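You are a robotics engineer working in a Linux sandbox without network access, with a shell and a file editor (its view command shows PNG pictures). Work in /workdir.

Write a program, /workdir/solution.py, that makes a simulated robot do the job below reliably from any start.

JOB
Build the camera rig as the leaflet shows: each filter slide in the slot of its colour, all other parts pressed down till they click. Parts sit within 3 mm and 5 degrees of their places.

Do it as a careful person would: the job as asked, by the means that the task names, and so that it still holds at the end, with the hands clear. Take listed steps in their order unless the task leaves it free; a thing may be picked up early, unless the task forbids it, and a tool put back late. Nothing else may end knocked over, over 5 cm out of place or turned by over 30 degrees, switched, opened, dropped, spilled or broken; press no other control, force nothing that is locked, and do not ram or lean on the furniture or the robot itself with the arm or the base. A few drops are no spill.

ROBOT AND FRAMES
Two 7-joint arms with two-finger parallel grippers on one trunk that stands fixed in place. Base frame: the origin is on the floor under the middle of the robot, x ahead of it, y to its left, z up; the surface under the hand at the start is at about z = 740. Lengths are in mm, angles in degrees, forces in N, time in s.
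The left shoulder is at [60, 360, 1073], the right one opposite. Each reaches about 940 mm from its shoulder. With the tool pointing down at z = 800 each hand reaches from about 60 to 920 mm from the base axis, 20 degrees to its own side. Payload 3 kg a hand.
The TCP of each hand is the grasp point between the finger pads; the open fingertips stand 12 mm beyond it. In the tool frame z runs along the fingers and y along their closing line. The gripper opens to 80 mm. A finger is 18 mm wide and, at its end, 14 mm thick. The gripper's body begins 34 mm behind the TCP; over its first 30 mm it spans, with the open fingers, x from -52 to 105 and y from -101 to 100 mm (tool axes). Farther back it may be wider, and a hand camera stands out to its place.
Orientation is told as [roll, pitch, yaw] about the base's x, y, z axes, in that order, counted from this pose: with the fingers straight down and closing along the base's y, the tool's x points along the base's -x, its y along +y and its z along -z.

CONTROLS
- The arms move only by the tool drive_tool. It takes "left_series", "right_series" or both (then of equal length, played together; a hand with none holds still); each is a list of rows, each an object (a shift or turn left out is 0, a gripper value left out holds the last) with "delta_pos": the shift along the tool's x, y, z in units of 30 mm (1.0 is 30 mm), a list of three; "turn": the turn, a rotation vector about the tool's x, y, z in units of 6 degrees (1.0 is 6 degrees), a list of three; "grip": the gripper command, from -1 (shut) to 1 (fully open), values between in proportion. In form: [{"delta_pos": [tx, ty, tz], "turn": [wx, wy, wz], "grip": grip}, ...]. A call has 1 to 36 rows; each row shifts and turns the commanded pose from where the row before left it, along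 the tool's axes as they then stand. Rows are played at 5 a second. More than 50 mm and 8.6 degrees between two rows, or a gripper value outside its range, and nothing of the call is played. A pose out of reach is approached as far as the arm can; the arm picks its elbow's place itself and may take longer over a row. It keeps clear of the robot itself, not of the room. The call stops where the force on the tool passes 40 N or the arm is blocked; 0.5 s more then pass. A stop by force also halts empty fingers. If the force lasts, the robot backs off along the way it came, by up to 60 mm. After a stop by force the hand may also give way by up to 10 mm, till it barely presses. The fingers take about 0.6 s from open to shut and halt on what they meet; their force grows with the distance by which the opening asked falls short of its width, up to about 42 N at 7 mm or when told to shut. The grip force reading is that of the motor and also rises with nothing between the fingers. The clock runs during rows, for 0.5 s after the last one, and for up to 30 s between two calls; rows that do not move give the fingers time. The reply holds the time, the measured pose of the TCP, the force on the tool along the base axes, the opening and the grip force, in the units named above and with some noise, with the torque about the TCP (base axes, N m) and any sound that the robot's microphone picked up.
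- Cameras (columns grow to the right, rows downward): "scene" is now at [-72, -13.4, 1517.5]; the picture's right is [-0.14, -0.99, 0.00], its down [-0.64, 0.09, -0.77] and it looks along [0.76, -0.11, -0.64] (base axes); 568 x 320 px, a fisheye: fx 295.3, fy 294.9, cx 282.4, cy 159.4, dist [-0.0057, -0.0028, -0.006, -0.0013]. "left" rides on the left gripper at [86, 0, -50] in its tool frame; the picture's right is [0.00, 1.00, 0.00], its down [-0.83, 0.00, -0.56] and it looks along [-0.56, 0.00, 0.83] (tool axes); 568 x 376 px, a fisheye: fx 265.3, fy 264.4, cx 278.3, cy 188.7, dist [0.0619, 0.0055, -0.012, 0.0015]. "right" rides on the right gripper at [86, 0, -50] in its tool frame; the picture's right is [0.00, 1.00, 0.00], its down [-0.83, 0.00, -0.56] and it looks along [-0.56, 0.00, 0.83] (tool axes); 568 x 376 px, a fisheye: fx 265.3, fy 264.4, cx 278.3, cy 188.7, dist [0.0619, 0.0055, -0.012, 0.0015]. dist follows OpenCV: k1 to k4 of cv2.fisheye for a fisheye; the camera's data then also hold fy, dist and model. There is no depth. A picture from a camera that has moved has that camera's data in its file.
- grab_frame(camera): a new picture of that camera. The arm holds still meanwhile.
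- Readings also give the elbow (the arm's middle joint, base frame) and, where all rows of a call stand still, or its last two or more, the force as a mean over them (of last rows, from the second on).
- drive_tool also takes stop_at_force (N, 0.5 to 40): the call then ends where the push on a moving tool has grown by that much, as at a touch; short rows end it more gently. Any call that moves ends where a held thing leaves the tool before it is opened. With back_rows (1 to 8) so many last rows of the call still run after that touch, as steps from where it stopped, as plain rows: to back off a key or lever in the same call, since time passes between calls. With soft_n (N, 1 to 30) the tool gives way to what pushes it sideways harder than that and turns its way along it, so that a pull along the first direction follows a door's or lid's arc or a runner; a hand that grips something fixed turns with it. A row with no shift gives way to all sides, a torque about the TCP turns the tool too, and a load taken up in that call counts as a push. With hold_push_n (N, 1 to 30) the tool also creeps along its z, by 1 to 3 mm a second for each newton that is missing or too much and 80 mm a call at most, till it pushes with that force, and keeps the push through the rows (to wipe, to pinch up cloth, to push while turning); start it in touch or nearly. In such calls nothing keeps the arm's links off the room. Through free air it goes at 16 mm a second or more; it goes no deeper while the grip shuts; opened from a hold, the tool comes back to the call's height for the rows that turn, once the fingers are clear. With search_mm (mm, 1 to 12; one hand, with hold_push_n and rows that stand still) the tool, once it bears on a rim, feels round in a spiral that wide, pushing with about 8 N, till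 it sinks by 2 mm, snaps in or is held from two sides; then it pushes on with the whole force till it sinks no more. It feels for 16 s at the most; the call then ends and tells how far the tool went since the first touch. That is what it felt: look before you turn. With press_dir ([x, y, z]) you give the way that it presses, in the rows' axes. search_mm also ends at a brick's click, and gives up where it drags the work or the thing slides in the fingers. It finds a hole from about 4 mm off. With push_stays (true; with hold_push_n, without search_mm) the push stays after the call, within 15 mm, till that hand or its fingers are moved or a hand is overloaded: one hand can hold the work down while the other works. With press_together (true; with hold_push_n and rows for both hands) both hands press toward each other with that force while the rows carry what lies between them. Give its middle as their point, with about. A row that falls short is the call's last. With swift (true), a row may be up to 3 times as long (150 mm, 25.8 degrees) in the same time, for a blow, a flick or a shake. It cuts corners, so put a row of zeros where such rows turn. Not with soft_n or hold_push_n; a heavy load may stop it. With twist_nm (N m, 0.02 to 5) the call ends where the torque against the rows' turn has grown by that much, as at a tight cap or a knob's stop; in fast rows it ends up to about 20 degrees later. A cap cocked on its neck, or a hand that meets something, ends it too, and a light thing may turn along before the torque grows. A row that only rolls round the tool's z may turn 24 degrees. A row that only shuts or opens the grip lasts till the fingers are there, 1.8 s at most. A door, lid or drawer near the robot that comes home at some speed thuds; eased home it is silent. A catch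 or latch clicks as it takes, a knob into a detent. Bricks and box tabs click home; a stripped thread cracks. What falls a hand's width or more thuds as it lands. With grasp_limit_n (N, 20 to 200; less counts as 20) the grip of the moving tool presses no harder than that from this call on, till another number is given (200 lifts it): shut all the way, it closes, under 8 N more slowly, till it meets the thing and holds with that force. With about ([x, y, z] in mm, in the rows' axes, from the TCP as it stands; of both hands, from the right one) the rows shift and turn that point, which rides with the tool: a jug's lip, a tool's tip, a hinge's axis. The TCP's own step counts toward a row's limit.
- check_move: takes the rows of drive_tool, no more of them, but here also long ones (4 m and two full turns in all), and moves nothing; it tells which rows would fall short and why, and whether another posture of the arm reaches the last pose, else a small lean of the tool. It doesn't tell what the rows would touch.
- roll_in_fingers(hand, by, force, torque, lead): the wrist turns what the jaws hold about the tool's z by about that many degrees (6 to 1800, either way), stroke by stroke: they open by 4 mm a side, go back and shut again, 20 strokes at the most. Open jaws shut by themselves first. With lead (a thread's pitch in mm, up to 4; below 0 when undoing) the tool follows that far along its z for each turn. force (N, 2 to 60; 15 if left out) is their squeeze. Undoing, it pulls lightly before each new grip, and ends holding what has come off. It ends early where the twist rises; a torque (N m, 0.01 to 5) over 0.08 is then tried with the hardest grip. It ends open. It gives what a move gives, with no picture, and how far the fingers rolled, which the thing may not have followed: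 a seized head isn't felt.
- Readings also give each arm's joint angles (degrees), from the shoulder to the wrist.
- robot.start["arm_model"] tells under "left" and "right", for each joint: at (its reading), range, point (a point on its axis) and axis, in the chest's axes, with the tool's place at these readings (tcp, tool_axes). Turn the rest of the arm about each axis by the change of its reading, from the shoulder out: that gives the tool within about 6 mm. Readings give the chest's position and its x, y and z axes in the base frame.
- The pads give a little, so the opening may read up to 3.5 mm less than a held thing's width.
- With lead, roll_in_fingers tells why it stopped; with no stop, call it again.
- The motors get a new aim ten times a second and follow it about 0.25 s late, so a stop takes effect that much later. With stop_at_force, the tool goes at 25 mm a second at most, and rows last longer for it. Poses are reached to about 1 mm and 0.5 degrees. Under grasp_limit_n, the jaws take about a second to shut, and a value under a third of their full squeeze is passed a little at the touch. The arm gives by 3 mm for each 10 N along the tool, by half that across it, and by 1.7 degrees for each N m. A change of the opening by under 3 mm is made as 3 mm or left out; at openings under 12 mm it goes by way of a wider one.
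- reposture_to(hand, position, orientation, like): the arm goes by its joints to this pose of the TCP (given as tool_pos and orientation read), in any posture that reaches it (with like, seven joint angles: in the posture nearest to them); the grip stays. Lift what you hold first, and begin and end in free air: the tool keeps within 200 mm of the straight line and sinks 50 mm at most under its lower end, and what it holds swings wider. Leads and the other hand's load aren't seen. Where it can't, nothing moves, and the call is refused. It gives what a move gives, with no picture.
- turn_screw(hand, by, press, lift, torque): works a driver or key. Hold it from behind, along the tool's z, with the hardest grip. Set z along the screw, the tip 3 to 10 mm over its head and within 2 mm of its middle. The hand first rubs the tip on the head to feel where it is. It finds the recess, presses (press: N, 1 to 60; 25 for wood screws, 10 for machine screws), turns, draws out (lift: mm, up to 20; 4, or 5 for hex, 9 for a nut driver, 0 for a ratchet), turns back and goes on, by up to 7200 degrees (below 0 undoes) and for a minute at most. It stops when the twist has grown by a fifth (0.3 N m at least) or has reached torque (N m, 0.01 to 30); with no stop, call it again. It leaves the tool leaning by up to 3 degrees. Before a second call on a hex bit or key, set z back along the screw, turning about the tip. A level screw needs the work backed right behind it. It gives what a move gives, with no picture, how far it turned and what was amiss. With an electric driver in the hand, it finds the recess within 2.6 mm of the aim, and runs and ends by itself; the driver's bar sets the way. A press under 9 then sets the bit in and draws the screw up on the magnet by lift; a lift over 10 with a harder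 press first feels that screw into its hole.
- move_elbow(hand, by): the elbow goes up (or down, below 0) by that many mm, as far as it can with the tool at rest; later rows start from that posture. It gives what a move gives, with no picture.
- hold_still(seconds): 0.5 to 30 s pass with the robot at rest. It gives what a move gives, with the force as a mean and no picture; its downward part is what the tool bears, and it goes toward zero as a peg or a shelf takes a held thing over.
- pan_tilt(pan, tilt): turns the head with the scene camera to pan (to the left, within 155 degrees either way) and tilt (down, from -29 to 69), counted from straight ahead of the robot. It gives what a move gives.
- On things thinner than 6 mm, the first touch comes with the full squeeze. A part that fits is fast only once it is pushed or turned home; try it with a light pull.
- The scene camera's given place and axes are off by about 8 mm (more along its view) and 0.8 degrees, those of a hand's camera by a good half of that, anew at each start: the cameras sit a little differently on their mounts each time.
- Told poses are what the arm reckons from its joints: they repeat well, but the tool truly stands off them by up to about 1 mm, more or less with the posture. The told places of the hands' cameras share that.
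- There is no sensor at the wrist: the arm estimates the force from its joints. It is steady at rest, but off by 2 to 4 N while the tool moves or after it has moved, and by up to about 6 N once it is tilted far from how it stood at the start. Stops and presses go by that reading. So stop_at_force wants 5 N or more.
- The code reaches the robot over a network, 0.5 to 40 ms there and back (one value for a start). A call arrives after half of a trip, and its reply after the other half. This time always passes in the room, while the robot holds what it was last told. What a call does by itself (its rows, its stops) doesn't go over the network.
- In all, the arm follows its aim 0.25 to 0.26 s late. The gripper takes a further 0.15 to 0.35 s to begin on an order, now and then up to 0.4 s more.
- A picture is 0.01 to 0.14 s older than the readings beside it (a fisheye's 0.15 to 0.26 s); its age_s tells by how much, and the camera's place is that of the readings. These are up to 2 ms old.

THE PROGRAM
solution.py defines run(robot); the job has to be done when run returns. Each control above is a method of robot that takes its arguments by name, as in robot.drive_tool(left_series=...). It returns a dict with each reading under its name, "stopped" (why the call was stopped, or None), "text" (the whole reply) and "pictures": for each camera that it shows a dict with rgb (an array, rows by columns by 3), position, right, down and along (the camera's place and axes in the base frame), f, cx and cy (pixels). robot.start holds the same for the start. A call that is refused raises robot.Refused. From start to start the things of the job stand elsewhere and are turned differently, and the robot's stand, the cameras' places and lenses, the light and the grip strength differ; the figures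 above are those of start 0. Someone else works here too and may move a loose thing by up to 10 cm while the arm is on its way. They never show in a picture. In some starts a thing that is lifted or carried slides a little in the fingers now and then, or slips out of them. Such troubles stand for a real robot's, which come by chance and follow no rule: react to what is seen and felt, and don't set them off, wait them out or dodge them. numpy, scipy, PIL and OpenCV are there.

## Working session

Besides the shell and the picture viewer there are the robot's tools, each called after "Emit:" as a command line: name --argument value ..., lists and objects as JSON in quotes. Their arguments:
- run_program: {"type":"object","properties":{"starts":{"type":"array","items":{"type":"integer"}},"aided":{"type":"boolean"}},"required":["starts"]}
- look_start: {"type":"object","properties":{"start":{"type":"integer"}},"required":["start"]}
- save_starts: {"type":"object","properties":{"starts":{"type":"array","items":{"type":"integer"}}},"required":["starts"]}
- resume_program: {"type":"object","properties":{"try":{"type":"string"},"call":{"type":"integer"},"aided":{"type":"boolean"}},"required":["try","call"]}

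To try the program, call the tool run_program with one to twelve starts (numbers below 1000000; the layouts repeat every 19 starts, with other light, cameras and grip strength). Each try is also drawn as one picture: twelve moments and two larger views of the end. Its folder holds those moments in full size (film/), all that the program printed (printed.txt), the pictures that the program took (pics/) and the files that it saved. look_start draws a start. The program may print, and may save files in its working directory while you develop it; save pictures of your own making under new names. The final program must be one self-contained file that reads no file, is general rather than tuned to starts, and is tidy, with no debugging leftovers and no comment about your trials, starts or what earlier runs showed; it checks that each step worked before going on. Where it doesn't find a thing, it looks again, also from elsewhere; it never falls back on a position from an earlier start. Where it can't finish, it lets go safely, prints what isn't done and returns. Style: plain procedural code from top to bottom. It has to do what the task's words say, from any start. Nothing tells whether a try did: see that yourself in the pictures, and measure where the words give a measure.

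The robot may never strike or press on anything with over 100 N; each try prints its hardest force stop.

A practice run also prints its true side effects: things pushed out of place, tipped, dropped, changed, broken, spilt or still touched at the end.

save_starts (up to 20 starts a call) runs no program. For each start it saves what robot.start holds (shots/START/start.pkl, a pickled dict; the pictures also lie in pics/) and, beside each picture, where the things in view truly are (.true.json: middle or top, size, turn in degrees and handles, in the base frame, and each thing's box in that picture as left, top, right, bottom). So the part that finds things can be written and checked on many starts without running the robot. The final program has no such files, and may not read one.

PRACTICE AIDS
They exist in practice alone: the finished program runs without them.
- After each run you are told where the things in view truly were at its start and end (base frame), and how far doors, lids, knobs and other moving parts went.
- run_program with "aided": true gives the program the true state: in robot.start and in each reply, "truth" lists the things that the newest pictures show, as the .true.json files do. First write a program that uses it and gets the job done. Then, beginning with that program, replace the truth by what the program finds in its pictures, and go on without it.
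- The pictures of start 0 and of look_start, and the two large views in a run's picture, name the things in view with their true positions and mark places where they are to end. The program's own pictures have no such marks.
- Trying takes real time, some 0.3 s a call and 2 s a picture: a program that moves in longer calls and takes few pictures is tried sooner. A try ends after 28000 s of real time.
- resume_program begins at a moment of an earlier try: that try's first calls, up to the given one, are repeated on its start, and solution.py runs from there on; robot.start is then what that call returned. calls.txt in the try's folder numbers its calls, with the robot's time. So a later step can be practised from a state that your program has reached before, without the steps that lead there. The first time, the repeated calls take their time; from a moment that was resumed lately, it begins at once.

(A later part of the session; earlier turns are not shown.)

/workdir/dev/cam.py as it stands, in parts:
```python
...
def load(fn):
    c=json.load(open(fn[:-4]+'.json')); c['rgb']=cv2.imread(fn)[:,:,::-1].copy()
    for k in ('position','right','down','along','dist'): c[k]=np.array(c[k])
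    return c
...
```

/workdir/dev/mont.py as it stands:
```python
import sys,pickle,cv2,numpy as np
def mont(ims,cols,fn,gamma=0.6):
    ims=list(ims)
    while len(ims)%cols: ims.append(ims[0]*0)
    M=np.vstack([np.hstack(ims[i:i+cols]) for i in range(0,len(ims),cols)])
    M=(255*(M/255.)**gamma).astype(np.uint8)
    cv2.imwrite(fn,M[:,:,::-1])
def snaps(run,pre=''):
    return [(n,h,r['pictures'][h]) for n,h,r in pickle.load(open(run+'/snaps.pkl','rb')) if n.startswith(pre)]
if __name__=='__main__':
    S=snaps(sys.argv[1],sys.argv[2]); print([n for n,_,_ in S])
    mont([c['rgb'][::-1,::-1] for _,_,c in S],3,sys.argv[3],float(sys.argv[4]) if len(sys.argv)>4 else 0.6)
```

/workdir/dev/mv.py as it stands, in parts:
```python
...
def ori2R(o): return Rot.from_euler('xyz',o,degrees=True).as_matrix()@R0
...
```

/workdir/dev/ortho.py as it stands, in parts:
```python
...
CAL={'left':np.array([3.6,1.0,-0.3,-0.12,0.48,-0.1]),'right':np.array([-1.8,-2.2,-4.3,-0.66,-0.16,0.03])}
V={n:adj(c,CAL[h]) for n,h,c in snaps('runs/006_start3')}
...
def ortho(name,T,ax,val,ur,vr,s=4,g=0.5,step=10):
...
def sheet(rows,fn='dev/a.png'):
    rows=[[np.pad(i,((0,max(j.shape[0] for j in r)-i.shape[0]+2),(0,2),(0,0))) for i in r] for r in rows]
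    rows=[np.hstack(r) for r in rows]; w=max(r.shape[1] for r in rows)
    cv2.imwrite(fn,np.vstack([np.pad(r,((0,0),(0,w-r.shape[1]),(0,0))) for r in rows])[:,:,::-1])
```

View /workdir/dev/fit_stand.png

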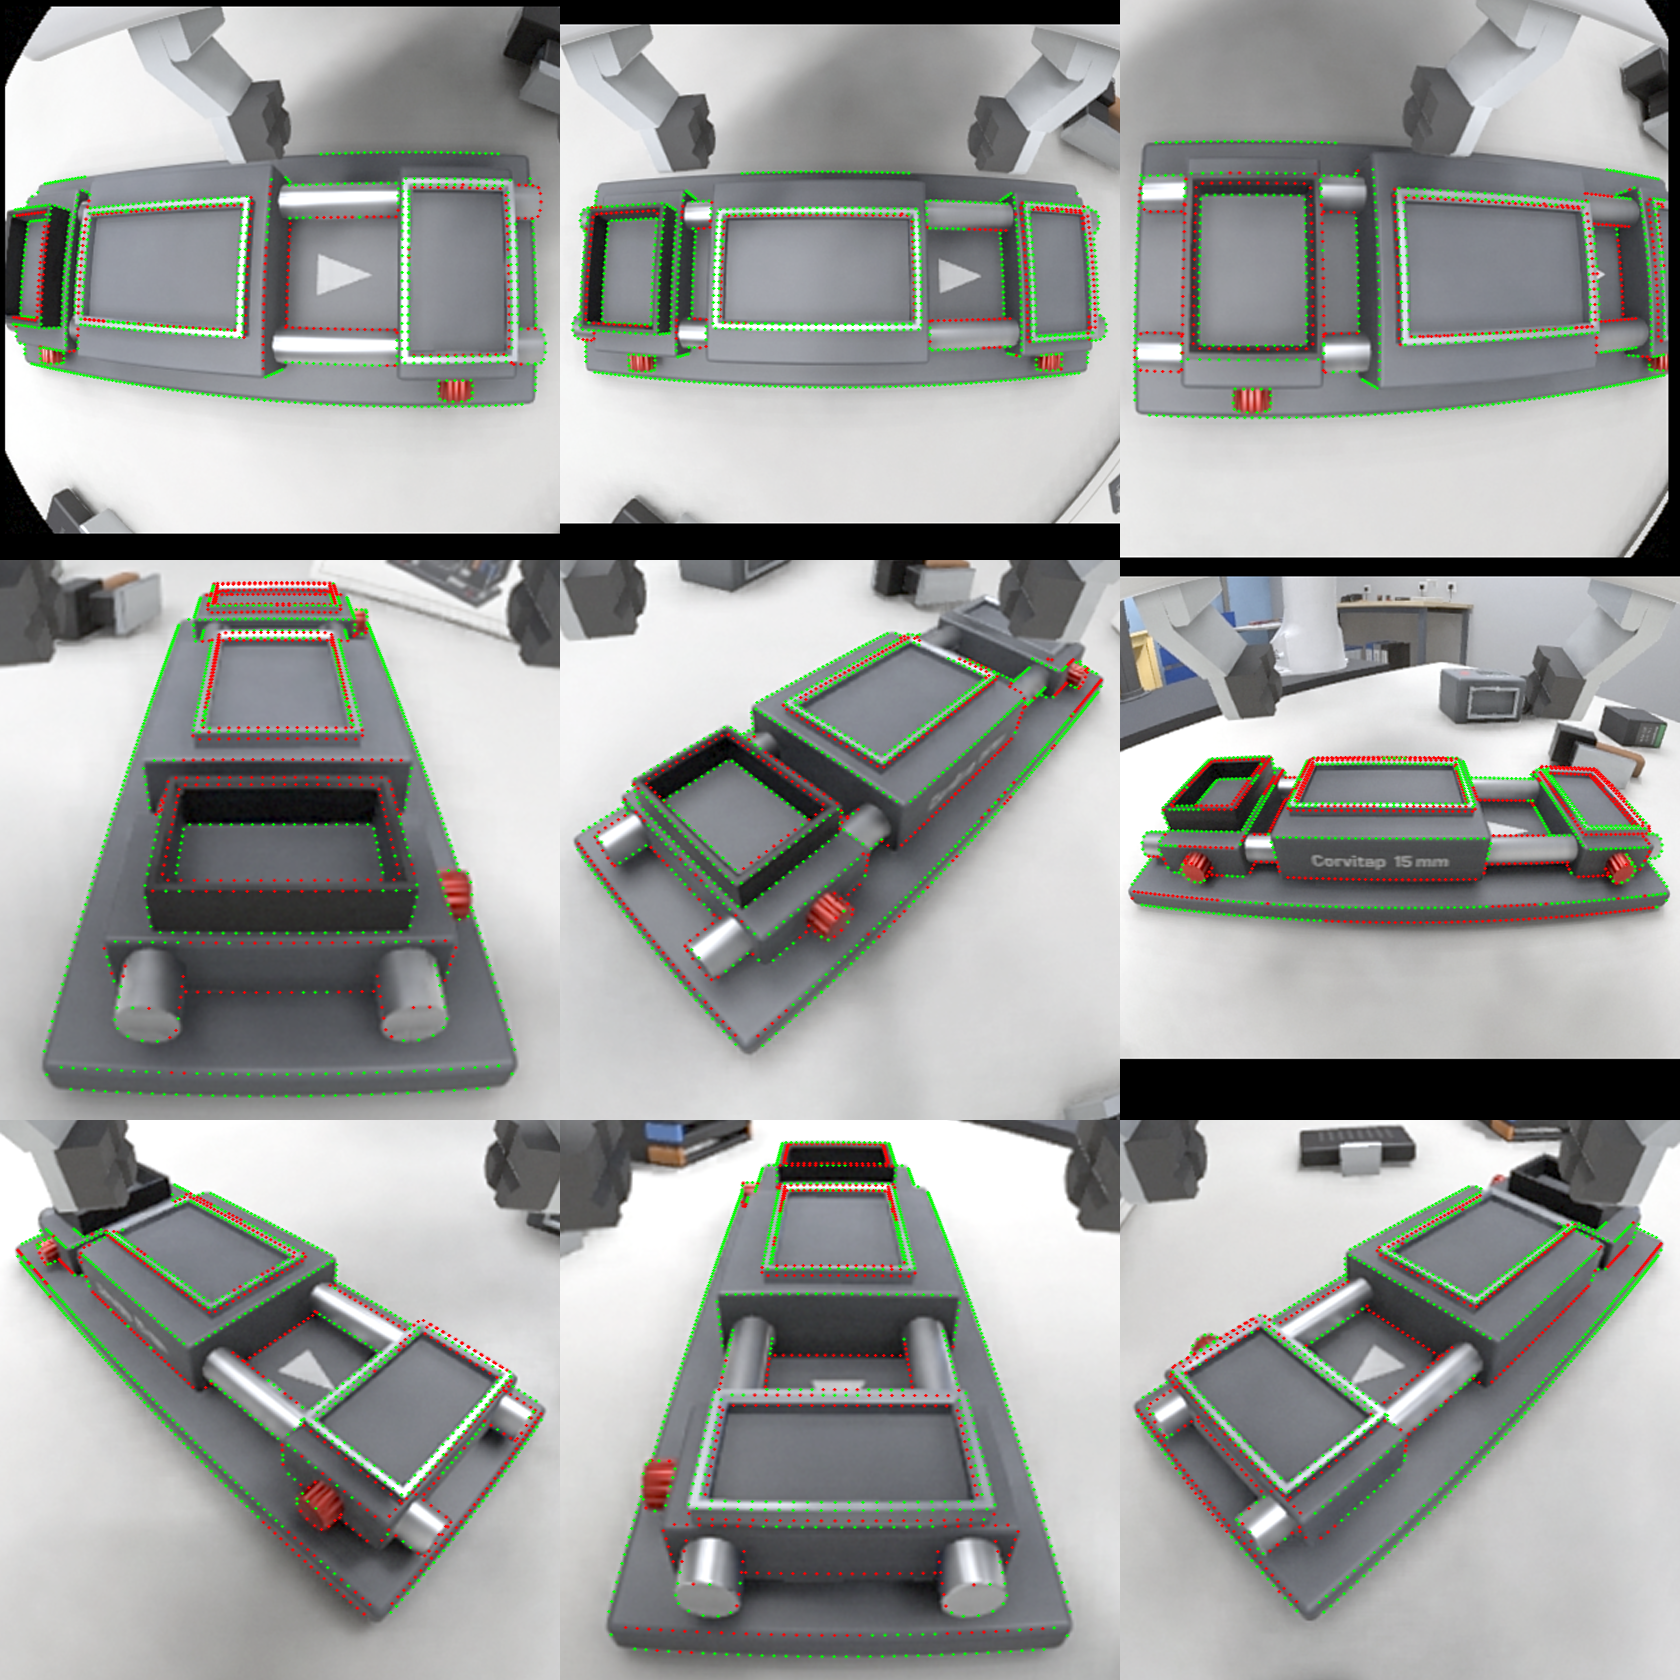

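View /workdir/dev/fit_matte.png

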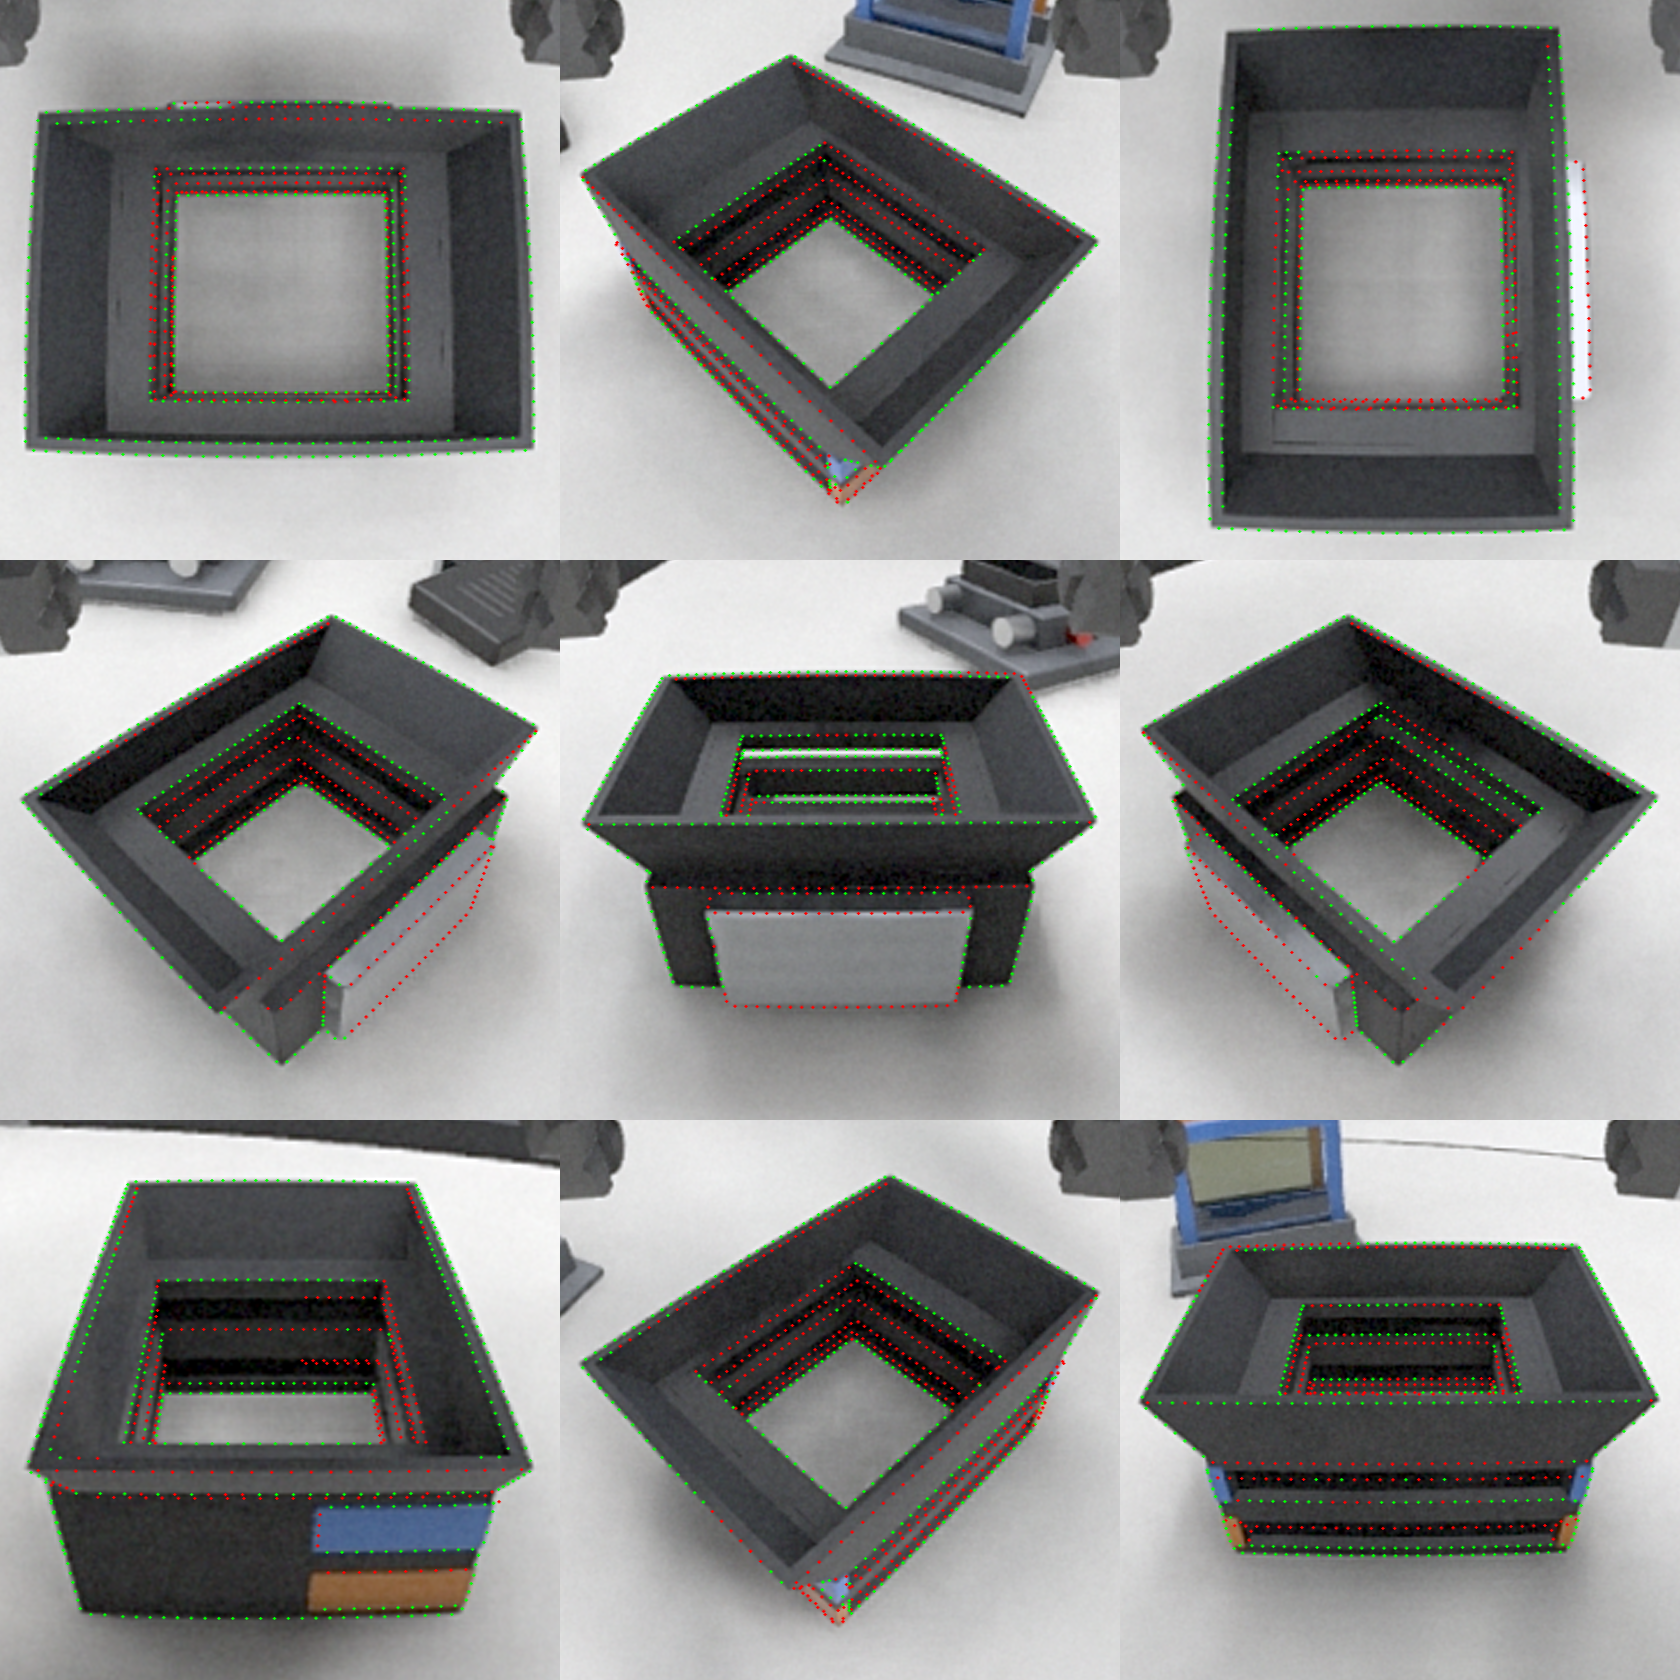

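```bash
cd /workdir; python3 - <<'E'
import sys; sys.path.insert(0,'dev')
import ortho as O
from ortho import *
from mv import ori2R
O.CAL={'left':np.array([ 3.3 ,  1.2 , -0.88, -0.1 ,  0.57, -0.05]),'right':np.array([-2.12, -2.06, -5.61, -0.7 , -0.08,  0.13])}
TT={}
for n,h,r in pickle.load(open('runs/005_start3/snaps.pkl','rb')):
    if n in V: continue
    V[n]=adj(r['pictures'][h],O.CAL[h]); s=r['state']; T=np.eye(4); T[:3,:3]=ori2R(s['right_orientation']); T[:3,3]=s['right_tool_pos']; TT[n]=T
o=lambda n,*a,**k:ortho(n,TT[n],*a,**k)
sheet([[o('hand0_1_5',1,0,(-90,130),(-200,30),3.2,.7)[::-1],o('hand90_1_5',0,0,(-130,130),(-200,30),3.2,.7)[::-1]],
[o('hand90_1_-25',0,-9,(-75,75),(-50,25),6,.7)[::-1],o('own1',0,9,(-75,75),(-50,25),6,.7)[::-1]],
[o('hand90_-1_-25',0,-9,(-75,75),(-50,25),6,.7)[::-1],o('own-1',0,9,(-75,75),(-50,25),6,.7)[::-1]]])
E
```

```text
(no output)
```

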